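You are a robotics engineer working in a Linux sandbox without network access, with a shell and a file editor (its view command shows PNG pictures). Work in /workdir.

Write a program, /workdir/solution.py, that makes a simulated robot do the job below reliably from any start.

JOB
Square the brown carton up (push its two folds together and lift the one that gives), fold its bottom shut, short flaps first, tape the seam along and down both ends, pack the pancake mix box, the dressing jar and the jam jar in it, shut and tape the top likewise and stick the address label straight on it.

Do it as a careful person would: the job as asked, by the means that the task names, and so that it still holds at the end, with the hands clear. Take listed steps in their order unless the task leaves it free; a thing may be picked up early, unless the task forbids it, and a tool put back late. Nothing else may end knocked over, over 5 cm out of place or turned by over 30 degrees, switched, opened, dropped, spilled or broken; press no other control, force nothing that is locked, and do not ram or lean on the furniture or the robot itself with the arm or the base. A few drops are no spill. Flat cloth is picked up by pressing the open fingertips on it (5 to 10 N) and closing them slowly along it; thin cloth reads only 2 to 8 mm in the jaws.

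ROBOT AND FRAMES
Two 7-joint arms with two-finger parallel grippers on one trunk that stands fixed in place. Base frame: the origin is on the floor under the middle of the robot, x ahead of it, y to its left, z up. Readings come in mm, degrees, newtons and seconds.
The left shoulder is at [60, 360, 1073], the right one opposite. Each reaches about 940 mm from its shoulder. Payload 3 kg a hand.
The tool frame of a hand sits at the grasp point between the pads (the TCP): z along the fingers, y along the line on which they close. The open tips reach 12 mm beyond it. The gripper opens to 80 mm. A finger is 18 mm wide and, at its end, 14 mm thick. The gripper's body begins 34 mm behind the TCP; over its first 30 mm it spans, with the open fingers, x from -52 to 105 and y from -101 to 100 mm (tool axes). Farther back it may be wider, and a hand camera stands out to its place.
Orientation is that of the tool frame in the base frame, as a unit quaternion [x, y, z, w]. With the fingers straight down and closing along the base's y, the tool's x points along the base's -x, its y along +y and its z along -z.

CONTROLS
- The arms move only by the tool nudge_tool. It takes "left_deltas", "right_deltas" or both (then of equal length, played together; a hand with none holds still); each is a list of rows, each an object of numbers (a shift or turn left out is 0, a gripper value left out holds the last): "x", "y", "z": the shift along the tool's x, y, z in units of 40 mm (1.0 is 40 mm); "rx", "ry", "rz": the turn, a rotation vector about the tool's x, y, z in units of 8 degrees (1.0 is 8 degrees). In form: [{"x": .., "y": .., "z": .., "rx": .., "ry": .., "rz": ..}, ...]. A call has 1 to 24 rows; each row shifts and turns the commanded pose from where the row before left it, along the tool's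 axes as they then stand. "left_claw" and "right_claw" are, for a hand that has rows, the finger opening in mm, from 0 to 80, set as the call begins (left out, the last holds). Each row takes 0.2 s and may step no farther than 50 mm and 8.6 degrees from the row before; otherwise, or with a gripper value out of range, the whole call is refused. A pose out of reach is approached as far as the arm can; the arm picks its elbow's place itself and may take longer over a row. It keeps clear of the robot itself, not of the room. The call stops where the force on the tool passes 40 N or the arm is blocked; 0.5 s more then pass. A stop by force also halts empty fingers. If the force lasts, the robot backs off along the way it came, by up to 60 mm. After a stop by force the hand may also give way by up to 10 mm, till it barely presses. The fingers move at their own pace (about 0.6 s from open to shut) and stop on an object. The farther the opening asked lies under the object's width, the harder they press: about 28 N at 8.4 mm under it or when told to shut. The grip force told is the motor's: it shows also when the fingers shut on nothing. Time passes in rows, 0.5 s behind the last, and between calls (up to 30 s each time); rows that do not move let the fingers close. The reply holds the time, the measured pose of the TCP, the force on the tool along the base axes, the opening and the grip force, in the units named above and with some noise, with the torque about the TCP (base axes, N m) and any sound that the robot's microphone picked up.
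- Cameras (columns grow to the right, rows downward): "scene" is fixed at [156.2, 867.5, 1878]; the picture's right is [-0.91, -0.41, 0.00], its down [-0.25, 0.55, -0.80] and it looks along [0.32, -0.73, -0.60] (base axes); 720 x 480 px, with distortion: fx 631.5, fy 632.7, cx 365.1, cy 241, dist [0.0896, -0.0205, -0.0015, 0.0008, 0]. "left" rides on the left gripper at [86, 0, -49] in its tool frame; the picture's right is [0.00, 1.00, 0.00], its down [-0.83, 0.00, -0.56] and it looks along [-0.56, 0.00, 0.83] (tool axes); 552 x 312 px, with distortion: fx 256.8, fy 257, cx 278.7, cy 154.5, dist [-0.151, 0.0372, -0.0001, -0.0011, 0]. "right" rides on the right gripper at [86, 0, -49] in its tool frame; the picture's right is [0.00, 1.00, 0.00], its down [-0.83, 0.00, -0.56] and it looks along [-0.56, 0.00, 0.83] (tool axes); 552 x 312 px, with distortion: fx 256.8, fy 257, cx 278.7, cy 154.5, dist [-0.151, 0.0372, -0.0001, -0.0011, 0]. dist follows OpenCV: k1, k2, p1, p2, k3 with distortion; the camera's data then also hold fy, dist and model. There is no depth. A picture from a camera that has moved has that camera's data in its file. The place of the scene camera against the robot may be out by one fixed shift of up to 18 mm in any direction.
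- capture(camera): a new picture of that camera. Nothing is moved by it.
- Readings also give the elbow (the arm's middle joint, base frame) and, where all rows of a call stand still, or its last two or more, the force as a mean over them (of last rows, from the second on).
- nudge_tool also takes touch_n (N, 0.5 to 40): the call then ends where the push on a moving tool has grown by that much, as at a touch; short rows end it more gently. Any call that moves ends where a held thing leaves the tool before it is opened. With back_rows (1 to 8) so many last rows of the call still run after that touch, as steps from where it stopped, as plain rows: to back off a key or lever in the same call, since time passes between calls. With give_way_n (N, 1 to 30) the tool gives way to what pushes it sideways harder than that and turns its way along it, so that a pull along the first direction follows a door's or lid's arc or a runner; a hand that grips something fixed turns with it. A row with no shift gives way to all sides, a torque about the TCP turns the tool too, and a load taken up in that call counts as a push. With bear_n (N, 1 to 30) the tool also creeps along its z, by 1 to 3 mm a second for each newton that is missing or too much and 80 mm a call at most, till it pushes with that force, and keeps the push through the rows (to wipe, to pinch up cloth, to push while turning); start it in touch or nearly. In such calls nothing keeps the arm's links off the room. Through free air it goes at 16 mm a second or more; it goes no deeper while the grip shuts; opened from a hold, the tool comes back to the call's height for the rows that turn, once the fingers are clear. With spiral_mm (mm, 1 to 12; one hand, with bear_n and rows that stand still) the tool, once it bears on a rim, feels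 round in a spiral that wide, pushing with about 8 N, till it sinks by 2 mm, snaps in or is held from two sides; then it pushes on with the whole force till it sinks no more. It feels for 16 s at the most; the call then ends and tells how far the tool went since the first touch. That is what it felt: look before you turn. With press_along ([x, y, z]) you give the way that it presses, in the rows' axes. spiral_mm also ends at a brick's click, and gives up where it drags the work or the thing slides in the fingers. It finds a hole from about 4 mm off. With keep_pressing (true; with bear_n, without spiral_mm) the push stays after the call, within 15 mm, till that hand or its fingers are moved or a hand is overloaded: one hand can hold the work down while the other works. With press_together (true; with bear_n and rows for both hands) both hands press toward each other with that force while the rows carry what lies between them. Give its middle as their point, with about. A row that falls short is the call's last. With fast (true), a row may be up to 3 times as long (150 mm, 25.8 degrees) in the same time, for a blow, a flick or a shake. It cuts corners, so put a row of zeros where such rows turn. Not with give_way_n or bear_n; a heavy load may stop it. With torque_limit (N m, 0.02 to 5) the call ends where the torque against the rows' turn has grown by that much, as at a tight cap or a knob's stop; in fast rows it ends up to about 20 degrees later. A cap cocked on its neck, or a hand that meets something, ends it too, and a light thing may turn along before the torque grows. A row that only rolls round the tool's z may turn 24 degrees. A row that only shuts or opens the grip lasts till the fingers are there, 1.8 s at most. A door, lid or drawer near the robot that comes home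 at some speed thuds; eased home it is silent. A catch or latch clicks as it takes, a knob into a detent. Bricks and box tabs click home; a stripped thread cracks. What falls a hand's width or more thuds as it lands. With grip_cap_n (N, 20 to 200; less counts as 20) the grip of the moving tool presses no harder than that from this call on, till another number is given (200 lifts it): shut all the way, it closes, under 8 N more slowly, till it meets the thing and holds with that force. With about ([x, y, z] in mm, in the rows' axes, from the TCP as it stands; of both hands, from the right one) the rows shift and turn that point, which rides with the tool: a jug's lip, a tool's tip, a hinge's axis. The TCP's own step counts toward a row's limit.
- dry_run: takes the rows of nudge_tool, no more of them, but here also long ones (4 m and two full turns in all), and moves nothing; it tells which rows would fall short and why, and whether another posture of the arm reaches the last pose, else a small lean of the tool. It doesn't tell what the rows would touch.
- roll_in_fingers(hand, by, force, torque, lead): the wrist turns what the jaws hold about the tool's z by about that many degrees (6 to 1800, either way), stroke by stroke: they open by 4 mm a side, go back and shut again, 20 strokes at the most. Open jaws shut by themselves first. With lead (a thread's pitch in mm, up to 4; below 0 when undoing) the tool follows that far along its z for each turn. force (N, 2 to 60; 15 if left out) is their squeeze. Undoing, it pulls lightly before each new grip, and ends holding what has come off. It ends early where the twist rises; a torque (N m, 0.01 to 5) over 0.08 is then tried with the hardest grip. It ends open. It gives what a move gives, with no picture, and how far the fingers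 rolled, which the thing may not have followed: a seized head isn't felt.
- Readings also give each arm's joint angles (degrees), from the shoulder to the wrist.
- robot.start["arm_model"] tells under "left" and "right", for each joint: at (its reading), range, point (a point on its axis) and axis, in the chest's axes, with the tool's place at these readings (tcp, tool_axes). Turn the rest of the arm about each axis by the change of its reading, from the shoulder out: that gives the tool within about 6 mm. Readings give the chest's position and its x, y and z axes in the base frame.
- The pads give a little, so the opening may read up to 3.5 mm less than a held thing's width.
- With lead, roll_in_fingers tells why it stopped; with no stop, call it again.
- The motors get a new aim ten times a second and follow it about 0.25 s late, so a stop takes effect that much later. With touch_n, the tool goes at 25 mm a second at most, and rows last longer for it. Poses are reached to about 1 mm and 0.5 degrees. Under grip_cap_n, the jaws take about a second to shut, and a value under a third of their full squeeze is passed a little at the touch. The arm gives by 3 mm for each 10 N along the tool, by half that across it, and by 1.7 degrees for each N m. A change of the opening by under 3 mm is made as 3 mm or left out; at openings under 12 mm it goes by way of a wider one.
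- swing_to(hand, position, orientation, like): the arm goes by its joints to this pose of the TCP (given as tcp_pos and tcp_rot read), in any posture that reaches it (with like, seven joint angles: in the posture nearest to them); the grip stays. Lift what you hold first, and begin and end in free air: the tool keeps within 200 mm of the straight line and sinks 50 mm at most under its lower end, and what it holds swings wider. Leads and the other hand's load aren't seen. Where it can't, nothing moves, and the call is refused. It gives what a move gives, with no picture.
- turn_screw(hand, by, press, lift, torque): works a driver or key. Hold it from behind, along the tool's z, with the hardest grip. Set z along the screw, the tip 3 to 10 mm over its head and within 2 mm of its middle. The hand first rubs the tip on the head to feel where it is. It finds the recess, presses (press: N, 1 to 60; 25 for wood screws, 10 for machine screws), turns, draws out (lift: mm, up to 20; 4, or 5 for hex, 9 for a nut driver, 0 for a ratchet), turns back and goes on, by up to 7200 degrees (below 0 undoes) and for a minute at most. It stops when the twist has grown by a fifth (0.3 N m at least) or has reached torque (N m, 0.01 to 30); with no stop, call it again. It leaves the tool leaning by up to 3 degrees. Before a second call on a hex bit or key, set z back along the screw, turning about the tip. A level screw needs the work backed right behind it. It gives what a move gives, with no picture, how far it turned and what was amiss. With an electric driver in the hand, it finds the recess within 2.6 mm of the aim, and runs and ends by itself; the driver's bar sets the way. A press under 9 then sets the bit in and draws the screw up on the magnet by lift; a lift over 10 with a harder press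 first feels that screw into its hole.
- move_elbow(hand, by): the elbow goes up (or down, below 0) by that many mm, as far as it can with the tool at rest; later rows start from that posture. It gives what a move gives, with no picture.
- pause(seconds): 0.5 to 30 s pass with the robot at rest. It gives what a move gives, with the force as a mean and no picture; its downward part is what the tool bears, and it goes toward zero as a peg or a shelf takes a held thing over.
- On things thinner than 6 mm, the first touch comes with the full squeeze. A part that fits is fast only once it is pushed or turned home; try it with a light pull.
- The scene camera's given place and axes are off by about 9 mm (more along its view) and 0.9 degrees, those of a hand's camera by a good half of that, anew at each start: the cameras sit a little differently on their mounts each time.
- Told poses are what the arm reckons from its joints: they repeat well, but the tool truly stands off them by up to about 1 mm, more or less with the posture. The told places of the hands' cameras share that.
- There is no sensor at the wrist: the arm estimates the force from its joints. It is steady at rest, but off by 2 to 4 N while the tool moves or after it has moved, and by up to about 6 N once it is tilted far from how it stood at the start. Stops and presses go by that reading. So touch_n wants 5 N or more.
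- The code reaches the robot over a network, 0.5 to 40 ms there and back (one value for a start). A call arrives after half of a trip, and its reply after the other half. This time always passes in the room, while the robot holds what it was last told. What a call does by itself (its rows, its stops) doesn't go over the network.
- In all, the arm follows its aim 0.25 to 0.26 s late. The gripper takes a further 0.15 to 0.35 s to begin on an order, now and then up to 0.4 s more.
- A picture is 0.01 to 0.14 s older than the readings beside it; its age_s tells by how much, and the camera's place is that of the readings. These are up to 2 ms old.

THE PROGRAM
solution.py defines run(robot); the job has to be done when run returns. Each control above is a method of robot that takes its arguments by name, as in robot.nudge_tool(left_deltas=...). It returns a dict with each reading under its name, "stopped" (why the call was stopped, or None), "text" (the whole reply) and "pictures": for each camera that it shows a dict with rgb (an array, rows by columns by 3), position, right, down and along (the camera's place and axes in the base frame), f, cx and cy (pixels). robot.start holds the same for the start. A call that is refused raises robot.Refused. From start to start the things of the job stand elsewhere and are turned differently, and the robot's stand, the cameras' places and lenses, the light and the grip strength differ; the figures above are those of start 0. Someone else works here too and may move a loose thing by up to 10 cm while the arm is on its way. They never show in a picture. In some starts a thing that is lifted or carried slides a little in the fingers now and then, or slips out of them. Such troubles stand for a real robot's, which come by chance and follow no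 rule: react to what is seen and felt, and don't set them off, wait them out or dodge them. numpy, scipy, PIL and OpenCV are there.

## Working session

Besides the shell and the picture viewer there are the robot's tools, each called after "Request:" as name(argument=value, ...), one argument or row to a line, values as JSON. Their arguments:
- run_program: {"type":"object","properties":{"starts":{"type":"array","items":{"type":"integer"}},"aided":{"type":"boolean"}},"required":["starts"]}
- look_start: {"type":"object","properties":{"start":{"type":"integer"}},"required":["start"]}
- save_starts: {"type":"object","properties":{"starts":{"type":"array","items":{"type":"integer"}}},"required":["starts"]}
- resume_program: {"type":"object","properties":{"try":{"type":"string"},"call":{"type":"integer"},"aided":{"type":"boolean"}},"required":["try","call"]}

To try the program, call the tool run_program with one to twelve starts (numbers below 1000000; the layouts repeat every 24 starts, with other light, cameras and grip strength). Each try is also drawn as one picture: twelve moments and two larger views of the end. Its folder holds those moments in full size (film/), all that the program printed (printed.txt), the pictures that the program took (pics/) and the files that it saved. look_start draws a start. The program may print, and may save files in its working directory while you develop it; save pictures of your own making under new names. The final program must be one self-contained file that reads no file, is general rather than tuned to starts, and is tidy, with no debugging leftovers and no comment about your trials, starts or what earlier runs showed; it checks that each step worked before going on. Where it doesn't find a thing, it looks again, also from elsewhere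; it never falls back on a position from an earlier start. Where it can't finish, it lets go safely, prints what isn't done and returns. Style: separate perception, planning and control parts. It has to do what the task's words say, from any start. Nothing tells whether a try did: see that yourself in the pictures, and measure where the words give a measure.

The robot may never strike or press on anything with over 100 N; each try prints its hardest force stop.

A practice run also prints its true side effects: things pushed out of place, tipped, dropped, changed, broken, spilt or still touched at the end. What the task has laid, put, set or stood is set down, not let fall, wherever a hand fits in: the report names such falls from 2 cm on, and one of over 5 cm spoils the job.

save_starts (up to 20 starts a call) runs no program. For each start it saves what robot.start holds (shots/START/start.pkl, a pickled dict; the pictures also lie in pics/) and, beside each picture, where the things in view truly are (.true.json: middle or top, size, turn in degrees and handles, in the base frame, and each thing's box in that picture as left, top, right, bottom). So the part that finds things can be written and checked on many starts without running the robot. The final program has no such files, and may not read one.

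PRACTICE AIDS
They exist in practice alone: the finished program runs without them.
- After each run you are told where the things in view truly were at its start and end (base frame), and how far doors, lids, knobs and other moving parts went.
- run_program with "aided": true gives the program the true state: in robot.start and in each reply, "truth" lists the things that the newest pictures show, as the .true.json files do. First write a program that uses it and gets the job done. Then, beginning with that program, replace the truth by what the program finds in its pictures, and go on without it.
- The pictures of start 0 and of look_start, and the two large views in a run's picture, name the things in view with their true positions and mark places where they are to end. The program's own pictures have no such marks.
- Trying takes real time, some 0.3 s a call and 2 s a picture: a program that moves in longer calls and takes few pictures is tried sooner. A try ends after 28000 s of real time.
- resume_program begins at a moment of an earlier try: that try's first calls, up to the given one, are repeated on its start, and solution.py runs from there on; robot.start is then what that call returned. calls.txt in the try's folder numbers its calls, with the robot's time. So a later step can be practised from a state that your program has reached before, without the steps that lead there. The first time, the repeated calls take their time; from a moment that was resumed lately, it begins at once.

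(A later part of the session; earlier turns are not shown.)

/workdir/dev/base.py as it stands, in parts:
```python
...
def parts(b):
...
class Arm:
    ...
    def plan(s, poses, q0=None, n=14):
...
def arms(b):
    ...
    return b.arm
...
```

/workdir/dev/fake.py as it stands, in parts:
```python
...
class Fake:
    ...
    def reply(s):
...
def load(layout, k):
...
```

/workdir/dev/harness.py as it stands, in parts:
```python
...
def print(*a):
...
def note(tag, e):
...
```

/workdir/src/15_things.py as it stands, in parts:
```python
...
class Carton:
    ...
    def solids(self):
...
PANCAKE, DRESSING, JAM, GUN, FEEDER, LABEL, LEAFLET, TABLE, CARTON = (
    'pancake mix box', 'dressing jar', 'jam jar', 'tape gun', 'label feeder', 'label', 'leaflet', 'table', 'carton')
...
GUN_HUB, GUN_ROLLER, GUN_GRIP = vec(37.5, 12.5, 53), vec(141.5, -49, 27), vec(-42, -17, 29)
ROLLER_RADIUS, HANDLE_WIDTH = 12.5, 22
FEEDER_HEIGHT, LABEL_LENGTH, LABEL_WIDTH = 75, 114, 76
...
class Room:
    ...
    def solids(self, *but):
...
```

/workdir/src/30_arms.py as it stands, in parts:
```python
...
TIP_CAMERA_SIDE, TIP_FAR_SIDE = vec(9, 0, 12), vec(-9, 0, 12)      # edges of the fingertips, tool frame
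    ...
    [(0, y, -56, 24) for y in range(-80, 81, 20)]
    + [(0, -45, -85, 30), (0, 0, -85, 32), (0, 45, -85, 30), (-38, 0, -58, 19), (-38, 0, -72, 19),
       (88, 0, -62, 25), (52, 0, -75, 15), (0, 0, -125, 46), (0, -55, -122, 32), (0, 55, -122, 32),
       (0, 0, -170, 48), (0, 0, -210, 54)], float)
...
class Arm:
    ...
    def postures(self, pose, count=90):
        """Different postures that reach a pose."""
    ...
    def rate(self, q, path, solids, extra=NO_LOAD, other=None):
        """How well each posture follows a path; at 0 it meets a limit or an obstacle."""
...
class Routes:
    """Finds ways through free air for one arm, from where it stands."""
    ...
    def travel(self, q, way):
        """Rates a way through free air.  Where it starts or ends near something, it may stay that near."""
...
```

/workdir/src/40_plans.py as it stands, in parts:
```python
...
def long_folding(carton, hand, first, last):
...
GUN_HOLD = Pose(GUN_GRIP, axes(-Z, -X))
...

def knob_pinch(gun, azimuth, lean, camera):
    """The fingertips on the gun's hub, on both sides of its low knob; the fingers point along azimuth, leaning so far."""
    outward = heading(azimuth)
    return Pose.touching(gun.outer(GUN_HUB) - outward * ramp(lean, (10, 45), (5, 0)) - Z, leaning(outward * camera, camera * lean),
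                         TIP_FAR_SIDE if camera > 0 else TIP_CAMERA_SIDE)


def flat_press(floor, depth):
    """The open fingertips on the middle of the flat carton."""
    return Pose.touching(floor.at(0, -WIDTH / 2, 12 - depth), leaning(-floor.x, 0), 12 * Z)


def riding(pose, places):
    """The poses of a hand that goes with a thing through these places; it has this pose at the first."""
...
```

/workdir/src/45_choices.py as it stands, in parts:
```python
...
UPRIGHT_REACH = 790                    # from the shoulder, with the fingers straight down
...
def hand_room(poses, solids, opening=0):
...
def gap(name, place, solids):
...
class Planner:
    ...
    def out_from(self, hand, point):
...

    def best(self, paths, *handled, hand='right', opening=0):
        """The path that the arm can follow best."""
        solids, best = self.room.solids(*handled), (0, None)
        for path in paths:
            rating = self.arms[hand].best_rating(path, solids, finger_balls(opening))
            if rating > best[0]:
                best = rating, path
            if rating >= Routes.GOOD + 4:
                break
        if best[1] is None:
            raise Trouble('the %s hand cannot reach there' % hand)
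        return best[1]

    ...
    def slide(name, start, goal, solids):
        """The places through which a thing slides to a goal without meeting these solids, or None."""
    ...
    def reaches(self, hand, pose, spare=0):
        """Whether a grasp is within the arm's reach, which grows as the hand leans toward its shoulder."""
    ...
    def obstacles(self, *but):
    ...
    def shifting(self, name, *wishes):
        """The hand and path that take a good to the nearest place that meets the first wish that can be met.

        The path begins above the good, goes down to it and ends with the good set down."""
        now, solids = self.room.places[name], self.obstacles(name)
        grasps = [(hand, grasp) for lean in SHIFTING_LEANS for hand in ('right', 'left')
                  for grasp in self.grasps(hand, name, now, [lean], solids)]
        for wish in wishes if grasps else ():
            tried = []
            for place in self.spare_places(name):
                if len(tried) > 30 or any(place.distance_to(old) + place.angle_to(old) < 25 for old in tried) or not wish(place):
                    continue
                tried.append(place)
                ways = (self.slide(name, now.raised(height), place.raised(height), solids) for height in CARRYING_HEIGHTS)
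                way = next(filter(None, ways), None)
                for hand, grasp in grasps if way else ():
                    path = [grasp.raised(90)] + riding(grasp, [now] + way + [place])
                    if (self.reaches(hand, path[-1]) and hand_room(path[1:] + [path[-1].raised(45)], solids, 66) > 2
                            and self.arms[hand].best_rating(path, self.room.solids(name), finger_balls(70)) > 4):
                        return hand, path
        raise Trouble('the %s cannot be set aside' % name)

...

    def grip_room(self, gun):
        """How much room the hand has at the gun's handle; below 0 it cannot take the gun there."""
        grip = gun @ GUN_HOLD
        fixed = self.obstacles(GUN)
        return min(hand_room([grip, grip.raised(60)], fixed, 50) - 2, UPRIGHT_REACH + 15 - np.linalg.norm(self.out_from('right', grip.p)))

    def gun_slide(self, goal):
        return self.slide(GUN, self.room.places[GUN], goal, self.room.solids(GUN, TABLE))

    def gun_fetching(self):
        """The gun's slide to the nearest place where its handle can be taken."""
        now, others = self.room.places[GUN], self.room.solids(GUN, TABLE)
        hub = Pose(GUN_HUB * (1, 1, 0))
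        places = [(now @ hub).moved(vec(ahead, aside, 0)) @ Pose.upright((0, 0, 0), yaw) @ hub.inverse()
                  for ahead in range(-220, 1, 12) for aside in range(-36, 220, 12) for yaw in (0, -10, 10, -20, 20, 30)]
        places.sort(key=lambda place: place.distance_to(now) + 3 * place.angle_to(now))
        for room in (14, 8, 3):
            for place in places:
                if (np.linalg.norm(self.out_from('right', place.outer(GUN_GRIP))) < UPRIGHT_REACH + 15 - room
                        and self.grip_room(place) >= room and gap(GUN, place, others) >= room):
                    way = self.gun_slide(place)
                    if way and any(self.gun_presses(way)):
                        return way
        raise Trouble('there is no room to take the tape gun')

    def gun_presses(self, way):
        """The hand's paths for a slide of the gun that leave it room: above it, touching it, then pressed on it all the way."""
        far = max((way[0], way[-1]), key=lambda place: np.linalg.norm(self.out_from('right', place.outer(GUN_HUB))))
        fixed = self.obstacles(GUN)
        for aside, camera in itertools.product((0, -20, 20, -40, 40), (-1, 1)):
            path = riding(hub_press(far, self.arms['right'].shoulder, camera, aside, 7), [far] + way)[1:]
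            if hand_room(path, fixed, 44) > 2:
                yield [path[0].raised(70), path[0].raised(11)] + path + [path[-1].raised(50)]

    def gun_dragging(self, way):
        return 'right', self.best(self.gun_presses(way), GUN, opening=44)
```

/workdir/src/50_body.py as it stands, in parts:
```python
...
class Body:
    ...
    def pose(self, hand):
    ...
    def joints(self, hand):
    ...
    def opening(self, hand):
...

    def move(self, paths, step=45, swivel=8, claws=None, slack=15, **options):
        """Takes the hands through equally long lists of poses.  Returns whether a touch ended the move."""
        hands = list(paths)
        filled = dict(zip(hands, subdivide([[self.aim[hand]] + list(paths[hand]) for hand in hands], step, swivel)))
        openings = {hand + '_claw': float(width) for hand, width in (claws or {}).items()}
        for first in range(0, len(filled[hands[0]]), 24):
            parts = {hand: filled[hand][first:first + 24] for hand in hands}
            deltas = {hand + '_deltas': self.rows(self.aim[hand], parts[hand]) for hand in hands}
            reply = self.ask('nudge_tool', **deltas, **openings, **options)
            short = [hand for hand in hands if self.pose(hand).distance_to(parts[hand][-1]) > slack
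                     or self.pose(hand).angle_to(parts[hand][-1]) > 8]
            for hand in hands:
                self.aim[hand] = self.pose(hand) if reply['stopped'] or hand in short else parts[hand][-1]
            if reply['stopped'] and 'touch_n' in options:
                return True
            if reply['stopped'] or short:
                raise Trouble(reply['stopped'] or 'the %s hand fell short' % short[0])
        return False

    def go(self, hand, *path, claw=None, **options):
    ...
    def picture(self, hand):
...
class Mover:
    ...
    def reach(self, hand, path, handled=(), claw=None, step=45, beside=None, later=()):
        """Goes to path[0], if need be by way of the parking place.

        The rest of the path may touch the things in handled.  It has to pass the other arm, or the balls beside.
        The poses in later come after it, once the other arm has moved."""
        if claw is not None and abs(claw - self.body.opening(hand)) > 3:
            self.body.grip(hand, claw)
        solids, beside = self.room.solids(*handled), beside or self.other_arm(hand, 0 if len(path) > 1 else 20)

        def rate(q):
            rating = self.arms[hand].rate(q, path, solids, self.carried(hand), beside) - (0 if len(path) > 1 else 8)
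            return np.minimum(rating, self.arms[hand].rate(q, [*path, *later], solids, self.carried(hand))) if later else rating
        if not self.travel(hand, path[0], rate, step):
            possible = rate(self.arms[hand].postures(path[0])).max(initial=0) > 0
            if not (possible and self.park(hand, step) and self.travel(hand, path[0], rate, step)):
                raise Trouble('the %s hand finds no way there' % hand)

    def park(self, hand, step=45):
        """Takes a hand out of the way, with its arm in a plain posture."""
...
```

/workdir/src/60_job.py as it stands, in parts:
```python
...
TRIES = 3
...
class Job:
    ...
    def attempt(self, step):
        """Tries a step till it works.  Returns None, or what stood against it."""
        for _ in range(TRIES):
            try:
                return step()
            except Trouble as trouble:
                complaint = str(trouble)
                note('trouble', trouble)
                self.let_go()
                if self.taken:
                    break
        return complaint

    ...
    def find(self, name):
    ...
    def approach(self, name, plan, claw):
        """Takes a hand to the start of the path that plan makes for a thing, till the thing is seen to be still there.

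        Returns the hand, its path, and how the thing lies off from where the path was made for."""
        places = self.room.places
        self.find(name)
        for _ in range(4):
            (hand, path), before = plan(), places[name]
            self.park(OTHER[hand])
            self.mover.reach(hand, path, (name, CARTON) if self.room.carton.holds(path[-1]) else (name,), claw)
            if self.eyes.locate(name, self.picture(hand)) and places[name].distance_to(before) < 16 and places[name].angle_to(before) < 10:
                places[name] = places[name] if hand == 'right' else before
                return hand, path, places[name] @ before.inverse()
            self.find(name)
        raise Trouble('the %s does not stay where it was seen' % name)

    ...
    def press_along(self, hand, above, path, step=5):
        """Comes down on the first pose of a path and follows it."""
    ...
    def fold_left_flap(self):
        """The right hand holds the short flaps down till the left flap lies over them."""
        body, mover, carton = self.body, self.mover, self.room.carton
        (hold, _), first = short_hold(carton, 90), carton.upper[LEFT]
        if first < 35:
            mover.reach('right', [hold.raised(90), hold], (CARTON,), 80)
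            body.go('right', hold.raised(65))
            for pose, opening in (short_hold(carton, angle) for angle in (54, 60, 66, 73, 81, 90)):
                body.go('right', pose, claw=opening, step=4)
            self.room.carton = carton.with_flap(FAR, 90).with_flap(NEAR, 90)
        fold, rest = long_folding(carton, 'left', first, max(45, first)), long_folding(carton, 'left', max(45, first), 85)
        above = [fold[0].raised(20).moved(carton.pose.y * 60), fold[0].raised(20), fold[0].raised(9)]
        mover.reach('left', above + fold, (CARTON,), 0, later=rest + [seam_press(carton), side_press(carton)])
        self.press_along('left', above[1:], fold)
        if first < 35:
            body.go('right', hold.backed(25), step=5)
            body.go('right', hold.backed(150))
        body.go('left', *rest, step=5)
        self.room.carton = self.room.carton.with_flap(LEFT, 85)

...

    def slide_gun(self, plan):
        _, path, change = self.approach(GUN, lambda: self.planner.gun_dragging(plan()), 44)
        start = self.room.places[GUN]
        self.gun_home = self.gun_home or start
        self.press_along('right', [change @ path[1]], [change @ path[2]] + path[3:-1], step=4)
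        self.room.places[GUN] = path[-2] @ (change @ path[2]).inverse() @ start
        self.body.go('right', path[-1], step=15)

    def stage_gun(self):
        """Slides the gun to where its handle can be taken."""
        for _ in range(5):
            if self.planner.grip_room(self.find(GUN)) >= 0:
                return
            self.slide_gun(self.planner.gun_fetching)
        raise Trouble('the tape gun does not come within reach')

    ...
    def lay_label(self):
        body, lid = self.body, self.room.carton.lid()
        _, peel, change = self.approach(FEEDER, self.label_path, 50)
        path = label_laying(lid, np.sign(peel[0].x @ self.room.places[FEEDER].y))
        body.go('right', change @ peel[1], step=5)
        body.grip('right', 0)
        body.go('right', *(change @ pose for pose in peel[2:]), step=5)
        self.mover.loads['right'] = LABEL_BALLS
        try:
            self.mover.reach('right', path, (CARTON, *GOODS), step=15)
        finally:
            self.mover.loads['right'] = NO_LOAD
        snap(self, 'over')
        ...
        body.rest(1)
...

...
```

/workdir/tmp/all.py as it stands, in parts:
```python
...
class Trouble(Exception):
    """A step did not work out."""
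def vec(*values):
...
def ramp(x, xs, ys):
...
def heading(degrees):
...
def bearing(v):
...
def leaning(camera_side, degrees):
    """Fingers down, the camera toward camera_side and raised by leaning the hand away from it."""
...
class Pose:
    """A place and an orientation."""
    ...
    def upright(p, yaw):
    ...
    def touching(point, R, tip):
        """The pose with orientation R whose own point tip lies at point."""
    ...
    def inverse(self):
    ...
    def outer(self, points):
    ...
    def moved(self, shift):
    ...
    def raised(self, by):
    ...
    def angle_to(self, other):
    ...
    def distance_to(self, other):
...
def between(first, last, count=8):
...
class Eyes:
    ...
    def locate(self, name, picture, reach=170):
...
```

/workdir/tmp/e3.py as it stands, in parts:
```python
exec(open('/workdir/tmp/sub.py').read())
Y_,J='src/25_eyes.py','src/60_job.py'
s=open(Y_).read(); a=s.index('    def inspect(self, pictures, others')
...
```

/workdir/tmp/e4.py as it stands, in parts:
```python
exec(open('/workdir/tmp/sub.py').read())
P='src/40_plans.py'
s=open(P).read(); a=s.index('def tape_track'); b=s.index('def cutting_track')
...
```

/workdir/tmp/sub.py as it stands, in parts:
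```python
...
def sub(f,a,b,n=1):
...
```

View /workdir/tmp/m.png

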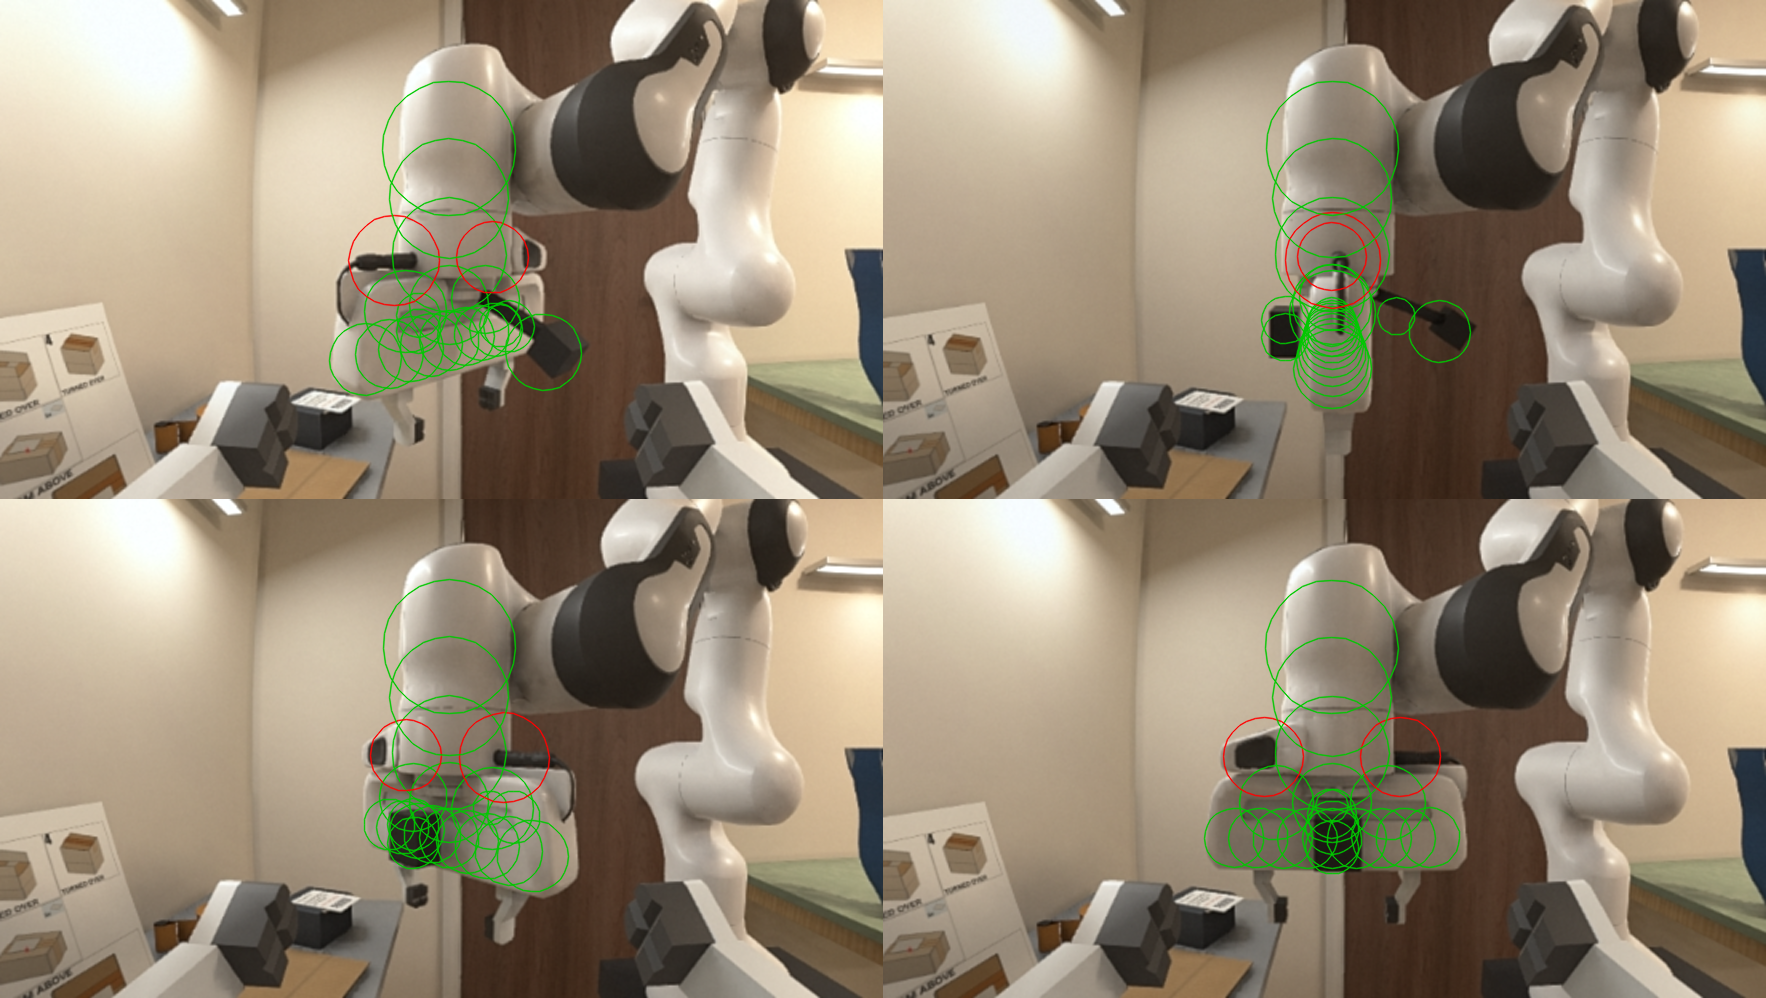

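```bash
cd /workdir && cat > tmp/e1.py <<'E'
exec(open('/workdir/tmp/sub.py').read())
sub('src/30_arms.py', """    + [(0, -45, -85, 30), (0, 0, -85, 32), (0, 45, -85, 30), (-38, 0, -58, 19), (-38, 0, -72, 19),
""", """    + [(0, -78, -84, 24), (0, -45, -85, 30), (0, 0, -85, 32), (0, 45, -85, 30), (0, 80, -86, 24), (-38, 0, -58, 19), (-38, 0, -72, 19),
""")
sub('src/15_things.py', "ROLLER_RADIUS, HANDLE_WIDTH = 12.5, 22", "ROLLER_RADIUS, HANDLE_WIDTH, KNOB_WIDTH = 12.5, 22, 27.5")
s = open('src/40_plans.py').read()
a, b = s.index('def knob_pinch'), s.index('def flat_press')
s = s[:a] + '''def hub_hold(gun, azimuth, lean, short):
    """The fingertips on both sides of the gun's low knob, or pressed on its roll so far short of the knob."""
    outward = heading(azimuth)
    ahead, depth = (-short, 7) if short else (ramp(lean, (10, 20, 45), (-5, -1.5, 2)), 1)
    return Pose.touching(gun.outer(GUN_HUB) + outward * ahead - Z * depth, leaning(outward, lean), TIP_FAR_SIDE)


''' + s[b:]
open('src/40_plans.py', 'w').write(s)
s = open('src/45_choices.py').read()
a = s.index('    def grip_room')
s = s[:a] + '''    def grip_room(self, gun):
        """How much room the hand has at the gun's handle; below 0 it cannot take the gun there."""
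        grip = gun @ GUN_HOLD
        spare = UPRIGHT_REACH - 2 - np.linalg.norm(self.out_from('right', grip.p))
        return min(spare, hand_room([grip, grip.raised(60)], self.obstacles(GUN), 50) - 2) if spare > 0 else spare

    def gun_slide(self, goal):
        return self.slide(GUN, self.room.places[GUN], goal, self.room.solids(GUN, TABLE))

    def gun_fetching(self):
        """The gun's slide to the nearest place where its handle can be taken."""
        now, others = self.room.places[GUN], self.room.solids(GUN, TABLE)
        hub = Pose(GUN_HUB * (1, 1, 0))
        places = [(now @ hub).moved(vec(ahead, aside, 0)) @ Pose.upright((0, 0, 0), yaw) @ hub.inverse()
                  for ahead in range(-240, 1, 12) for aside in range(-36, 240, 12) for yaw in range(-60, 41, 10)]
        places.sort(key=lambda place: place.distance_to(now) + 2 * place.angle_to(now))
        for room in (14, 8, 3):
            for place in places:
                if self.grip_room(place) >= room and gap(GUN, place, others) >= room:
                    way = self.gun_slide(place)
                    if way and any(self.gun_holds(way[-3:], 0)):
                        return way
        raise Trouble('there is no room to take the tape gun')

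    def gun_holds(self, way, short):
        """The hand's paths that take the gun along a way: high above it, just above it, on it all the way, and up."""
        far = max(way, key=lambda place: np.linalg.norm(self.out_from('right', place.outer(GUN_HUB))))
        outward, fixed = bearing(self.out_from('right', far.outer(GUN_HUB))), self.obstacles(GUN)
        for lean, aside in itertools.product((22, 32, 41, 49, 10), (0, -15, 15, -30, 30, -50, 50)):
            path = riding(hub_hold(far, outward + aside, lean, short), [far] + way)[1:]
            if all(self.reaches('right', pose) for pose in path) and hand_room(path + [path[0].raised(30), path[-1].raised(30)], fixed, 50) > 4:
                yield [path[0].raised(130), path[0].raised(12)] + path + [path[-1].raised(50)]

    def gun_dragging(self, way):
        """The path that takes the gun as far along a way as one hold does, and whether that is a pinch of its knob."""
        for short, count in itertools.product((0, 24, 34, 43), range(len(way), 1, -1)):
            length = way[0].distance_to(way[count - 1]) + way[0].angle_to(way[count - 1])
            if (count == len(way) or length > 20) and (not short or count == 2 or length < 60):
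                try:
                    return self.best(self.gun_holds(way[:count], short), GUN, opening=50, enough=8), not short
                except Trouble:
                    continue
        raise Trouble('the right hand cannot slide the tape gun')
'''
open('src/45_choices.py', 'w').write(s)
sub('src/45_choices.py', "def best(self, paths, *handled, hand='right', opening=0):", "def best(self, paths, *handled, hand='right', opening=0, enough=Routes.GOOD + 4):")
sub('src/45_choices.py', "if rating >= Routes.GOOD + 4:", "if rating >= enough:")
sub('src/45_choices.py', """hand_room(path[1:] + [path[-1].raised(45)], solids, 66) > 2
""", """hand_room(path[1:] + [path[-1].raised(45)], solids, 66) > 2
                            and hand_room(path[2:-1], self.room.carton.solids(), 66) > 8
""")

sub('src/60_job.py', """        places = self.room.places
        self.find(name)
        for _ in range(4):
            (hand, path), before = plan(), places[name]
""", """        places = self.room.places
        for _ in range(4):
            (hand, path), before = plan(), places[name]
""")
sub('src/60_job.py', """        for _ in range(TRIES):
            hand, path, change = self.approach(name, plan, 76)
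""", """        self.find(name)
        for _ in range(TRIES):
            hand, path, change = self.approach(name, plan, 76)
""")
sub('src/60_job.py', """        _, peel, change = self.approach(FEEDER""", """        self.find(FEEDER)
        _, peel, change = self.approach(FEEDER""")
s = open('src/60_job.py').read()
a, b = s.index('    def slide_gun'), s.index('    def stage_gun')
s = s[:a] + '''    def slide_gun(self, way):
        """Slides the gun by its knob along the way, or a part of it.  Where the knob is out of reach, the fingertips press on the roll."""
        body, start = self.body, self.room.places[GUN]
        path, pinched = self.planner.gun_dragging(way)
        self.park('left')
        self.mover.reach('right', path, (GUN,), 50 if pinched else 18)
        if self.eyes.locate(GUN, self.picture()) and self.room.places[GUN].distance_to(start) > 12:
            return
        self.gun_home = self.gun_home or start
        self.press_along('right', path[1:2], [path[2]] * 2)
        if not pinched or abs(body.grip('right', KNOB_WIDTH - 9) - KNOB_WIDTH) < 4:
            body.go('right', *path[3:-1], step=6 if pinched else 3, swivel=3)
            self.room.places[GUN] = path[-2] @ path[2].inverse() @ start
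        else:
            note('knob', body.opening('right'))
        if pinched:
            body.grip('right', 50)
        body.go('right', body.aim['right'].raised(50), step=15)

''' + s[b:]
open('src/60_job.py', 'w').write(s)
sub('src/60_job.py', """        for _ in range(5):
            if self.planner.grip_room(self.find(GUN)) >= 0:
                return
            self.slide_gun(self.planner.gun_fetching)
""", """        for _ in range(7):
            if self.planner.grip_room(self.find(GUN)) >= 0:
                return
            self.slide_gun(self.planner.gun_fetching())
""")
sub('src/60_job.py', """        for _ in range(5):
            if self.find(GUN).distance_to(self.gun_home) < 20 and places[GUN].angle_to(self.gun_home) < 12:
                return
            self.slide_gun(lambda: self.planner.gun_slide(self.gun_home) or between(places[GUN], self.gun_home))
""", """        for count in range(7):
            if self.find(GUN).distance_to(self.gun_home) < 20 + 3 * count and places[GUN].angle_to(self.gun_home) < 12 + 1.5 * count:
                return
            self.slide_gun(self.planner.gun_slide(self.gun_home) or between(places[GUN], self.gun_home))
""")
# left flap
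sub('src/60_job.py', """        if first < 35:
            mover.reach('right', [hold.raised(90), hold], (CARTON,), 80)
""", """        if first < 35:
            self.park('right')
            mover.reach('right', [hold.raised(90), hold], (CARTON,), 80)
""")
sub('src/60_job.py', "first, max(45, first)), long_folding(carton, 'left', max(45, first), 85)", "first, max(38, first)), long_folding(carton, 'left', max(38, first), 85)")
sub('src/50_body.py', """        if not self.travel(hand, path[0], rate, step):
            possible = rate(self.arms[hand].postures(path[0])).max(initial=0) > 0
            if not (possible and self.park(hand, step) and self.travel(hand, path[0], rate, step)):
""", """        if not self.travel(hand, path[0], rate, step) or len(path) > 1 and rate(self.body.joints(hand))[0] < -3:
            feasible = rate(self.arms[hand].postures(path[0])).max(initial=0) > 0
            if not (feasible and self.park(hand, step) and self.travel(hand, path[0], rate, step)):
""")
sub('src/50_body.py', "claws=None, slack=15, **options", "claws=None, **options")
sub('src/50_body.py', """            short = [hand for hand in hands if self.pose(hand).distance_to(parts[hand][-1]) > slack
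                     or self.pose(hand).angle_to(parts[hand][-1]) > 8]
""", """            short = [hand for hand in hands if self.pose(hand).angle_to(parts[hand][-1]) > 8
                     or self.pose(hand).distance_to(parts[hand][-1]) > (12 if hand + ' hand out of reach' in reply['text'] else 22)]
""")
E
python3 tmp/e1.py; grep -n "slack" src/5*.py src/6*.py; grep -n "self.approach" src/*.py; cat tmp/sub.py; cut -c1-200 runs/078_start1/log.txt | sed -n 1,200p | grep -v "^    heard" | tail -95
```

```text
src/60_job.py:189:            hand, path, change = self.approach(name, plan, 76)
src/60_job.py:493:        self.approach(GUN, lambda: ('right', [(places[GUN] @ GUN_HOLD).raised(by) for by in (90, 0, 110)]), 50)
src/60_job.py:579:        _, peel, change = self.approach(FEEDER, self.label_path, 50)
import os; os.chdir('/workdir')
def sub(f,a,b,n=1):
    s=open(f).read(); assert a in s,(f,a); open(f,'w').write(s.replace(a,b,n))
   16 t339   cart 268/314 [ 643.7 -213. ] -0.7 [-2 56 -1 56] 87.3 err[ 1.4  2.2 -0.4] true -1 55 -1 55 skew 87.3  
   17 t408   cart 97/99 [ 641.4 -203.9] -1.3 [90 90 90 90] 87.3 err[-0.7  1.2  0.1] true 90 90 90 90 skew 87.9 BY 9 
   18 t412 r   tape 69/86 [ 833.9 -495.4] 54 err(1.9 0.6 0.1)  
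   19 t418 r   tape 71/86 [ 833.8 -495.4] 54 err(1.8 0.6 0.1)  
   20 t426 r   tape 64/81 [ 833.4 -496.2] 54 err(1.4 -0.2 -0.1)  
  NOTE sunk 7.4880558478853985
   21 t463 far [ 1.5  0.6 18.9] [-0.2  1.2 -5.6] 21.8 rips 4 snaps 0 (array([-39.1,  17.6,   4.6]), 90)
   22 t492 top [-0.9  2.  19.4] [-1.9  0.8 -2.5] 21.8 rips 10 snaps 1 (array([-38.1,  17.2,   4.6]), 90)
  NOTE rips [4, 6, 3]
   23 t511 near [ 3.8  0.7 18.2] [-7.8  0.2 -4.8] 21.8 rips 13 snaps 1 (array([-37.4,  16.5,   5.1]), 90)
  NOTE cut 24
  TROUBLE the tape has not stuck all along the seam and down both ends [('close', 2168), ('tape', 2307)]
   24 t559 r   tape 70/86 [ 836.5 -496. ] 54 err(1.5 1.0 -0.4)  
   25 t565   cart 138/200 [ 643.5 -198.7] -0.4 [90 90 90 90] 87.3 err[ 1.6  0.8 -0.4] true 90 90 90 90 skew 87.9  
   26 t582 r   tape 73/86 [ 836.6 -495.9] 54 err(1.6 1.1 -0.3)  
   27 t587 r   tape 72/86 [ 836.3 -496.1] 54 err(1.3 0.9 -0.3)  
   28 t597 r   tape 61/75 [ 837.  -496.1] 54 err(2.0 0.9 -0.1)  
  NOTE sunk 2.3940265873080975
   29 t634 far [-0.2  2.  16.4] [ 4.3  0.5 -3.3] 22.4 rips 4 snaps 0 (array([-41.3,  18.1,  -0.4]), 90)
   30 t662 top [-0.2  2.6 21.5] [-0.4 -0.2 -1. ] 22.8 rips 15 snaps 0 (array([-40.9,  20. ,   0.6]), 90)
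  NOTE rips [4, 11, 2]
   31 t681 near [ 6.5 -0.2 20.3] [-8.1  1.7 -4. ] 21.8 rips 17 snaps 0 (array([-39.8,  17.2,  -0. ]), 90)
  NOTE cut 24
   32 t734 MISS  cart 129/189 [ 643.5 -198.7] -0.4 [90 90 90 90] 87.3 err[-0.4 -1.9 -0.4] true 90 90 90 90 skew 88.0  
   33 t738   cart 195/367 [ 645.2 -195.2] 1.2 [90 90 90 90] 87.3 err[ 1.2  1.2 -0.4] true 90 90 90 90 skew 88.0  
== 4 return_gun 738 call 285
   34 t745 r   tape 72/86 [ 837.4 -497.6] 54 err(1.4 0.4 -0.2)  
   35 t750 r   tape 70/86 [ 836.8 -497.7] 54 err(0.8 0.3 -0.2)  
   36 t756 r   tape 78/80 [ 837.  -497.4] 54 err(1.0 0.6 -0.3)  
   37 t772 r   tape 83/86 [ 886.8 -525.3] 58 err(1.8 0.7 0.0) BY 9 
== 5 turn_over 772 call 299
   38 t778 MISS  cart 124/181 [ 645.2 -195.2] 1.2 [90 90 90 90] 87.3 err[ 1.2  1.2 -0.4] true 90 90 90 90 skew 88.0  
   39 t782   cart 205/341 cart 204/453 [ 645.9 -195.4] 1.1 [46 90 91 90] 88.0 err[ 2.   1.  -0.4] true 90 90 90 90 skew 88.0  
   40 t824   cart 136/170 [ 668.9 -213.6] 1.0  85.4 err[0.4 2.  0.1] true  skew 88.0  
   41 t863   cart 223/300 [ 655.7 -215.3] -1.6 [-1  1 -1 -1] 94.6 err[ 2.7  2.1 -0.2] true 0 0 0 0 skew 87.9  
== 6 open_out 863 call 326
   42 t870   cart 234/304 [ 656.9 -216. ] -0.8 [ 0  1  0 -2] 94.6 err[ 3.9  1.  -0.2] true 0 0 0 0 skew 87.9  
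   43 t908   cart 244/318 [ 652.5 -213.7] -1.9 [-69  -1 -69   1] 94.6 err[ 0.   1.7 -0.2] true -69 0 -68 0 skew 87.9  
== 7 pack 908 call 340
   44 t916   cart 235/290 [ 653.1 -214. ] -1.4 [-73  -1 -66   0] 94.6 err[ 0.6  1.  -0.2] true -69 0 -68 0 skew 87.9  
   45 t925 r   panc 36/36 [621.   66.9] -134 err(1.0 1.9 -0.5)  
   46 t928 r   panc 36/36 [620.7  66.7] -134 err(0.7 1.7 -0.4)  
  TROUBLE there is nothing under the pancake mix box [('set_down', 1916)]
   47 t977 r   panc 36/36 [622.2  67.3] -134 err(0.2 1.3 -0.4)  
   48 t979 r   panc 36/36 [622.1  67.2] -134 err(0.1 1.2 -0.4)  
   49 t983 r   panc 36/36 [622.3  67.1] -134 err(0.3 1.1 -0.3)  
   50 t1012 r   panc 23/36 [ 651.6 -211.7] 89 err(-1.4 2.3 -0.4)  
   51 t1014   cart 246/294 [ 654.5 -213.9] -1.9 [-73  -2 -69  -1] 94.6 err[ 1.   0.9 -0.2] true -69 -1 -68 0 skew 87.9  
   52 t1023 r   dres 17/17 [750.5 -13.6] 0 err(0.5 1.4 0.0)  
   53 t1032 r   dres 17/17 [750.9 -14.1] 0 err(0.9 0.9 0.0)  
   54 t1055 r   dres 17/17 [ 714.6 -215.7] 62 err(0.6 1.3 0.0)  
   55 t1057   cart 261/302 [ 655.  -214.1] -1.9 [-74  -2 -70  -1] 94.6 err[ 1.4  1.2 -0.2] true -69 -1 -68 0 skew 87.9  
   56 t1068 r   jam  16/16 [738.5  66.2] 0 err(0.5 1.2 0.0)  
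   57 t1074 r   jam  18/18 [738.6  66.2] 0 err(0.6 1.2 0.0)  
   58 t1101 r MISS  jam  2/14 [ 596.5 -212. ] 86 err(0.5 2.0 0.0)  
   59 t1103 r   jam  11/11 [ 596.8 -213.3] 86 err(0.8 0.7 0.0)  
== 8 gather 1103 call 430
   60 t1106   cart 258/309 [ 654.  -213.7] -1.9 [-74  -2 -68   0] 94.6 err[ 0.5  1.3 -0.2] true -69 -1 -68 0 skew 87.9  
   61 t1140   cart 217/298 [ 655.7 -212.5] -3.0 [-10   0  -8  10] 94.6 err[ 2.7  2.5 -0.2] true -9 -1 -9 0 skew 87.9  
== 9 close 1140 call 442
   62 t1149 r   tape 84/86 [ 886.9 -525.4] 58 err(1.9 0.6 -0.0)  
   63 t1154 r   tape 85/86 [ 886.1 -525.6] 58 err(1.1 0.4 0.0)  
   64 t1164 r   tape 61/78 [ 886.3 -523.9] 58 err(1.3 2.1 0.1)  
   65 t1181 r   tape 73/86 [ 837.5 -469. ] 57 err(1.5 1.0 -0.0)  
   66 t1187   cart 213/299 [ 658.1 -215.1] -1.3 [ -8   1 -10  10] 94.6 err[ 5.1 -0.1 -0.2] true -9 -1 -9 0 skew 87.9  
   67 t1224   cart 255/312 [ 655.8 -212.7] -2.1 [-11  55  -7   0] 94.6 err[ 0.   3.3 -0.2] true -9 56 -9 0 skew 87.9  
   68 t1262   cart 201/277 [ 655.  -214.1] -2.0 [-10  54  -9  60] 94.6 err[-0.7  1.8 -0.2] true -9 56 -9 55 skew 87.9  
  TROUBLE the left hand fell short [('close', 2167), ('fold_long_flaps', 2145)]
   69 t1348 r   tape 70/86 [ 838.3 -470. ] 57 err(2.3 0.0 -0.0)  
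   70 t1354 MISS  cart 137/263 [ 655.  -214.1] -2.0 [-10  90  85  90] 94.6 err[-1.  -4.8 -0.2] true 34 88 36 88 skew 87.9  
   71 t1366   cart 333/468 [ 654.9 -207.7] -2.6 [37 84 36 87] 94.6 err[-1.2  1.5 -0.2] true 34 88 36 88 skew 87.9  
   72 t1413   cart 103/109 [ 653.7 -205.1] -3.6 [90 90 90 90] 94.6 err[-3.4  1.7 -0.2] true 90 90 90 - skew 87.9  
   73 t1418 r   tape 71/86 [ 838.1 -469.4] 57 err(2.1 0.6 -0.0)  
   74 t1422 r   tape 68/86 [ 838.  -469.3] 57 err(2.0 0.7 -0.0)  
   75 t1429 r   tape 63/76 [ 838.  -469.9] 57 err(2.0 0.1 0.2)  
  NOTE sunk 3.454182284406471
   76 t1464 far [-4.8 -3.4 22.2] [ 3.9  0.5 -0.9] 22.1 rips 5 snaps 1 (array([-40.9,  18.3,   1. ]), 90)
   77 t1492 top [-3.2  5.3 25.3] [-2.3  0.3  2.3] 22.1 rips 16 snaps 1 (array([-41.1,  17. ,   0.7]), 90)
  NOTE rips [5, 11, 4]
   78 t1512 near [ 0.   3.9 24.7] [-6.1  0.4 -3.2] 21.8 rips 20 snaps 2 (array([-40.6,  16.9,   1.1]), 90)
  NOTE cut 24
   79 t1551 MISS  cart 88/202 [ 653.7 -205.1] -3.6 [90 90 90 90] 94.6 err[-4.  -2.3 -0.2] true 90 90 90 90 skew 87.9  
   80 t1556   cart 197/398 [ 656.5 -201.2] -3.6 [89 89 57 89] 94.6 err[-1.3  1.5 -0.2] true 90 90 90 90 skew 87.9  
  TROUBLE the tape has not stuck all along the seam and down both ends [('close', 2168), ('tape', 2307)]
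   81 t1571 r   tape 70/86 [ 843.7 -472.2] 57 err(1.7 -0.2 -0.3)  
   82 t1577 MISS  cart 109/207 [ 656.5 -201.2] -3.6 [89 89 57 89] 94.6 err[-1.3  1.5 -0.2] true 90 90 90 90 skew 87.9  
   83 t1584   cart 197/399 cart 199/400 [ 656.8 -201.1] -3.5 [84 88 55 90] 94.6 err[-1.   1.7 -0.2] true 90 90 90 90 skew 87.9  
   84 t1652 MISS  cart 62/119 [ 656.8 -201.1] -3.5 [90 90 90 90] 94.6 err[-2.6 -0.2 -0.2] true 90 90 90 - skew 87.9  
   85 t1656   cart 136/259 [ 662.8 -197.8] -5.6 [90 90 90 90] 94.6 err[ 3.4  1.8 -0.2] true 90 90 90 - skew 87.9  
   86 t1662 r   tape 70/86 [ 843.8 -471.6] 57 err(1.8 0.4 -0.3)  
   87 t1665 r   tape 72/86 [ 843.5 -471.6] 57 err(1.5 0.4 -0.3)  
   88 t1674 r   tape 61/75 [ 842.8 -472.4] 56 err(0.8 -0.4 -0.5)  
  TROUBLE the right hand finds no way there [('close', 2168), ('tape', 2293), ('reach', 1726)]
FAIL the right hand finds no way there
 t1713 L [ 399.9  229.9 1098.3] F[2.6 0.8 1.2] w29.9 R [ 432.1 -515.2 1103.6] F[ 0.8  0.5 -0.2] w50.0
```

```bash
cd /workdir && grep -E "heard|far |top |near |NOTE (sunk|rips)" runs/078_start{1,2,3,9,10,15}/log.txt | cut -c1-175 | sed 's/runs.078_start//; s/.log.txt//; s/array//; s/rips/r/; s/snaps/s/'; head -c 600 runs/078_start1/calls.txt; ls runs/078_start1 | grep -v look
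```

```text
1:  NOTE sunk 7.4880558478853985
1:   21 t463 far [ 1.5  0.6 18.9] [-0.2  1.2 -5.6] 21.8 r 4 s 0 (([-39.1,  17.6,   4.6]), 90)
1:   22 t492 top [-0.9  2.  19.4] [-1.9  0.8 -2.5] 21.8 r 10 s 1 (([-38.1,  17.2,   4.6]), 90)
1:  NOTE r [4, 6, 3]
1:   23 t511 near [ 3.8  0.7 18.2] [-7.8  0.2 -4.8] 21.8 r 13 s 1 (([-37.4,  16.5,   5.1]), 90)
1:    heard t525 ['heard: snap']
1:  NOTE sunk 2.3940265873080975
1:   29 t634 far [-0.2  2.  16.4] [ 4.3  0.5 -3.3] 22.4 r 4 s 0 (([-41.3,  18.1,  -0.4]), 90)
1:   30 t662 top [-0.2  2.6 21.5] [-0.4 -0.2 -1. ] 22.8 r 15 s 0 (([-40.9,  20. ,   0.6]), 90)
1:  NOTE r [4, 11, 2]
1:   31 t681 near [ 6.5 -0.2 20.3] [-8.1  1.7 -4. ] 21.8 r 17 s 0 (([-39.8,  17.2,  -0. ]), 90)
1:    heard t703 ['heard: snap']
1:  NOTE sunk 3.454182284406471
1:   76 t1464 far [-4.8 -3.4 22.2] [ 3.9  0.5 -0.9] 22.1 r 5 s 1 (([-40.9,  18.3,   1. ]), 90)
1:   77 t1492 top [-3.2  5.3 25.3] [-2.3  0.3  2.3] 22.1 r 16 s 1 (([-41.1,  17. ,   0.7]), 90)
1:  NOTE r [5, 11, 4]
1:   78 t1512 near [ 0.   3.9 24.7] [-6.1  0.4 -3.2] 21.8 r 20 s 2 (([-40.6,  16.9,   1.1]), 90)
1:    heard t1527 ['heard: snap']
2:  NOTE sunk 5.347098280256637
2:   23 t502 far [ 3.3 -0.4 18.3] [ 1.5  0.1 -3. ] 22.0 r 3 s 0 (([-41.4,  17.4,   3. ]), 91)
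2:   24 t529 top [-3.6  1.4 20.7] [ 0.   0.4 -0.3] 22.0 r 14 s 0 (([-41.1,  17.4,   2.8]), 90)
2:  NOTE r [3, 11, 2]
2:   25 t548 near [ 0.4  1.4 20. ] [-6.1  2.5 -3.9] 22.0 r 16 s 0 (([-41.8,  17.8,   3.1]), 90)
2:    heard t563 ['heard: snap']
2:  NOTE sunk 5.823929309759428
2:   69 t1302 far [-2.5 -3.1 21. ] [ 5.6  0.6 -4.4] 22.0 r 4 s 1 (([-44.2,  17.3,   2.1]), 90)
2:   70 t1329 top [-2.7  3.6 24.7] [2.3 0.  0.6] 22.4 r 15 s 1 (([-44.8,  19.1,   3.1]), 90)
2:  NOTE r [4, 11, 2]
2:   71 t1348 near [ 0.7  2.1 23.8] [-11.7   1.4  -2.6] 24.2 r 17 s 1 (([-41.9,  23. ,   2.1]), 90)
2:    heard t1363 ['heard: snap']
3:    SHORT ['right hand out of reach, approached as far as the arm can: row 4 (row 4: the arm is stretched; short by 6.0 mm and 0.0 degrees)'] [100.0, 6
3:    SHORT ['right hand out of reach, approached as far as the arm can: row 6 (row 6: the arm is stretched; short by 6.0 mm and 0.0 degrees)'] [99.6, 54
3:  NOTE sunk 11.422745440017614
3:   30 t605 far [ 2.1 -2.4 21.2] [ 0.1 -1.  -5.6] 21.8 r 4 s 0 (([-44.4,  17.7,   9.8]), 90)
3:    heard t624 ['heard: snap']
3:   31 t632 top [-4.1  1.6 24.7] [-1.1 -2.  -5.9] 21.8 r 4 s 1 (([-44.3,  17.7,  10. ]), 91)
3:  NOTE r [4, 0, 3]
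3:   32 t651 near [-1.7  0.3 23.5] [-6.1 -2.1 -4.7] 21.8 r 7 s 1 (([-44.8,  17.4,   9.4]), 90)
3:    heard t665 ['heard: snap']
3:    SHORT ['right hand out of reach, approached as far as the arm can: row 12 (row 12: the arm is stretched; short by 10.0 mm and 0.0 degrees)'] [-9.1,
3:    SHORT ['right hand out of reach, approached as far as the arm can: row 3 (row 3: the arm is stretched; short by 10.0 mm and 0.0 degrees)'] [-9.1, -
9:  NOTE sunk 7.500882823596969
9:   22 t506 far [ 1.  -1.  18.9] [ 4.3  0.  -1.7] 21.9 r 3 s 0 (([-44.3,  17.5,   3.5]), 90)
9:   23 t534 top [-4.6  0.8 20.7] [ 1.2 -1.  -2.3] 21.9 r 14 s 0 (([-44.3,  17.2,   3. ]), 90)
9:  NOTE r [3, 11, 2]
9:   24 t554 near [-1.1 -0.2 19.5] [-4.1 -0.7 -4.3] 21.9 r 16 s 0 (([-43.4,  17.1,   3.6]), 90)
9:    heard t570 ['heard: snap']
10:  NOTE sunk 3.325816774187917
10:   30 t562 far [ 1.9 -0.3 23.5] [ 2.7 -1.9 -0.3] 21.9 r 3 s 0 (([-42.1,  17.9,   2.5]), 91)
10:   31 t590 top [-2.7  3.1 22.4] [-0.4 -1.2  1.8] 21.9 r 14 s 0 (([-42.7,  17.4,   3.1]), 90)
10:  NOTE r [3, 11, 2]
10:   32 t609 near [ 4.2  1.6 20.2] [-6.2 -1.2 -0.7] 21.9 r 16 s 0 (([-42.1,  17.4,   2.1]), 90)
10:    heard t623 ['heard: snap']
10:  NOTE sunk 2.192875597717329
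10:   84 t1447 far [-3.1 -2.5 22.8] [ 4.5 -2.3  0.5] 21.9 r 5 s 1 (([-44.6,  17.5,   1.5]), 90)
10:   85 t1474 top [-2.   1.3 21.4] [-1.  -1.7  5.6] 22.1 r 16 s 1 (([-43.9,  18.1,   1.4]), 90)
10:  NOTE r [5, 11, 2]
10:   86 t1494 near [ 4.3 -0.1 20.3] [-11.6  -3.6   1. ] 21.9 r 18 s 2 (([-42.8,  17.8,   1.3]), 90)
10:    heard t1508 ['heard: snap']
15:  NOTE sunk 5.334181376871507
15:   22 t495 far [ 1.6 -0.2 17.3] [ 4.  -3.1 -1.5] 21.9 r 4 s 0 (([-42.8,  16.9,   3.4]), 90)
15:   23 t522 top [-3.1 -0.8 15.3] [ 0.7 -4.3  2.4] 21.9 r 15 s 0 (([-42.7,  16.9,   3.3]), 90)
15:  NOTE r [4, 11, 2]
15:   24 t542 near [ 1.4 -1.6 14.7] [-7.7 -1.7 -3. ] 21.9 r 17 s 0 (([-41.1,  17.5,   2.6]), 90)
15:    heard t557 ['heard: snap']
15:    SHORT ['left hand out of reach, approached as far as the arm can: row 5 (row 5: the arm would meet the other arm; short by 10.0 mm and 0.0 degrees
15:  NOTE sunk 0.7258958969699503
15:   91 t1526 far [-1.1 -1.5 19.7] [ 6.1 -2.2 -2.1] 22.2 r 5 s 1 (([-43.9,  18.3,  -0.3]), 91)
15:   92 t1553 top [-3.3  1.1 20.2] [ 1.7 -2.6  0.7] 22.8 r 16 s 1 (([-43.4,  19.3,  -1.2]), 90)
15:  NOTE r [5, 11, 3]
15:   93 t1573 near [ 0.7 -0.4 18.5] [-9.5 -4.5 -1.8] 21.9 r 19 s 2 (([-42.8,  16.9,  -0.6]), 90)
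15:    heard t1587 ['heard: snap']
1 0.1 s dry_run
2 2.4 s nudge_tool
3 2.4 s dry_run
4 4.5 s nudge_tool
5 4.6 s capture
6 4.6 s dry_run
7 6.8 s nudge_tool
8 6.8 s capture
9 6.8 s dry_run
10 9.0 s nudge_tool
11 9.0 s capture
12 20.6 s dry_run
13 25.5 s nudge_tool
14 25.5 s capture
15 25.6 s dry_run
16 29.0 s nudge_tool
17 29.0 s capture
18 29.1 s dry_run
19 32.4 s nudge_tool
20 32.5 s capture
21 32.5 s dry_run
22 35.9 s nudge_tool
23 35.9 s capture
24 38.1 s dry_run
25 42.3 s nudge_tool
26 42.3 s capture
27 44.3 s nudge_tool
28 44.4 s dry_run
29 47.7 s nudge_tool
30 47.8 s capture
31 49.1 s nudge_tool
32 51.1 s nudge_tool
33 52calls.txt
film
film.png
log.txt
pics
printed.txt
solution.py
```

```bash
cd /workdir && python3 - <<'E'
import pickle
for f in ('runs/078_start10/look086.pkl','runs/078_start15/look024.pkl'):
    d=pickle.load(open(f,'rb'))
    for k,t in d['truth'].items(): print(k, {a:b for a,b in t.items() if a not in ('name','box','boxes')} if 'tape' in k or 'strip' in k else '')
E
cat runs/078_start10/printed.txt | tail -5; ls runs/078_start10/film; grep -E "^ +(8[3-9]|9[0-9]) " runs/078_start10/log.txt | cut -c1-150; ls runs | tail -30
```

```text
brown carton 
pancake mix box 
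brown carton inside 
dressing jar 
jam jar 
address label 
brown carton back top flap 
red tape gun {'centre': [384.0, -204.0, 798.0], 'size': [307.0, 125.0, 58.0], 'yaw': -1.0, 'tilt': 90, 'foot_top_z': [697.0, 898.0], 'handles': [[298.0, -202.0, 757.0]]}
brown carton left top flap 
brown carton back wall 
brown carton front top flap 
brown carton left wall 
brown carton back bottom flap 
brown carton left bottom flap 
brown carton front bottom flap 
brown carton right wall 
brown carton 
pancake mix box 
brown carton inside 
dressing jar 
jam jar 
address label 
brown carton back bottom flap 
red tape gun {'centre': [373.0, -204.0, 871.0], 'size': [307.0, 125.0, 58.0], 'yaw': -2.0, 'tilt': 90, 'foot_top_z': [772.0, 970.0], 'handles': [[287.0, -201.0, 831.0]]}
brown carton back wall 
brown carton front bottom flap 
brown carton left bottom flap 
brown carton left wall 
brown carton back top flap 
brown carton front top flap 
brown carton left top flap 
leaflet 
DONE 1708
00_0s.png
01_59s.png
02_93s.png
03_163s.png
04_274s.png
05_394s.png
06_619s.png
07_807s.png
08_998s.png
09_1227s.png
10_1441s.png
11_1708s.png
   83 t1411 r   tape 62/77 [ 809.4 -463.8] 120 err(1.4 -2.8 -0.0)  
   84 t1447 far [-3.1 -2.5 22.8] [ 4.5 -2.3  0.5] 21.9 rips 5 snaps 1 (array([-44.6,  17.5,   1.5]), 90)
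   85 t1474 top [-2.   1.3 21.4] [-1.  -1.7  5.6] 22.1 rips 16 snaps 1 (array([-43.9,  18.1,   1.4]), 90)
   86 t1494 near [ 4.3 -0.1 20.3] [-11.6  -3.6   1. ] 21.9 rips 18 snaps 2 (array([-42.8,  17.8,   1.3]), 90)
   87 t1538 MISS  cart 129/205 [ 650.3 -210.5] -1.3 [90 90 90 90] 92.8 err[-2.2 -4.7 -0.2] true 90 90 90 90 skew 87.7  
   88 t1542   cart 213/406 [ 653.7 -205.7] -0.4 [90 90 90 90] 92.8 err[ 1.2  0.3 -0.2] true 90 90 90 90 skew 87.7  
   89 t1548 r   tape 52/86 [ 810.4 -464.1] 120 err(0.4 -1.1 -0.4)  
   90 t1552 r   tape 52/86 [ 811. -464.] 120 err(1.0 -1.0 -0.5)  
   91 t1559 r   tape 83/86 [ 811.6 -463.2] 119 err(1.6 -0.2 -0.9)  
   92 t1584 r   tape 86/86 [ 932.3 -544.2] 99 err(0.3 -0.2 -0.3) BY 14 
   93 t1592 MISS  cart 117/202 [ 653.7 -205.7] -0.4 [90 90 90 90] 92.8 err[ 1.2  0.3 -0.2] true 90 90 90 90 skew 87.7  
   94 t1597   cart 221/389 [ 653.9 -205.8] -0.7 [90 90 90 90] 92.8 err[ 1.5  0.2 -0.2] true 90 90 90 90 skew 87.7  
   95 t1604 r   labe 36/42 [ 687.1 -634.3] 21 err(2.1 0.7 0.4)  
   96 t1616 r   labe 40/42 [ 686.6 -634.9] 21 err(1.6 0.1 0.4)  
   97 t1639 over [2.6 0.5 1.1] [ 0.3 -1.7  2.2] 0.2 rips 18 snaps 3 (array([-2.3,  8.2, 56.7]), 55)
   98 t1694 MISS  cart 108/200 [ 653.9 -205.8] -0.7 [90 90 90 90] 92.8 err[ 3.9  0.2 -0.2] true 90 90 90 90 skew 87.7  
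   99 t1698   cart 232/392 [ 651.1 -205.6] -0.7 [90 90 90 90] 92.8 err[ 1.1  0.3 -0.2] true 90 90 90 90 skew 87.7  
074_start0
074_start11
074_start15
074_start18
074_start20
074_start22
074_start3
074_start7
075_start15
076_start22
077_start22
078_start0
078_start1
078_start10
078_start12
078_start15
078_start18
078_start2
078_start20
078_start3
078_start5
078_start7
078_start9
079_start4
080_start10
080_start5
081_start0
081_start13
081_start4
081_start6
```

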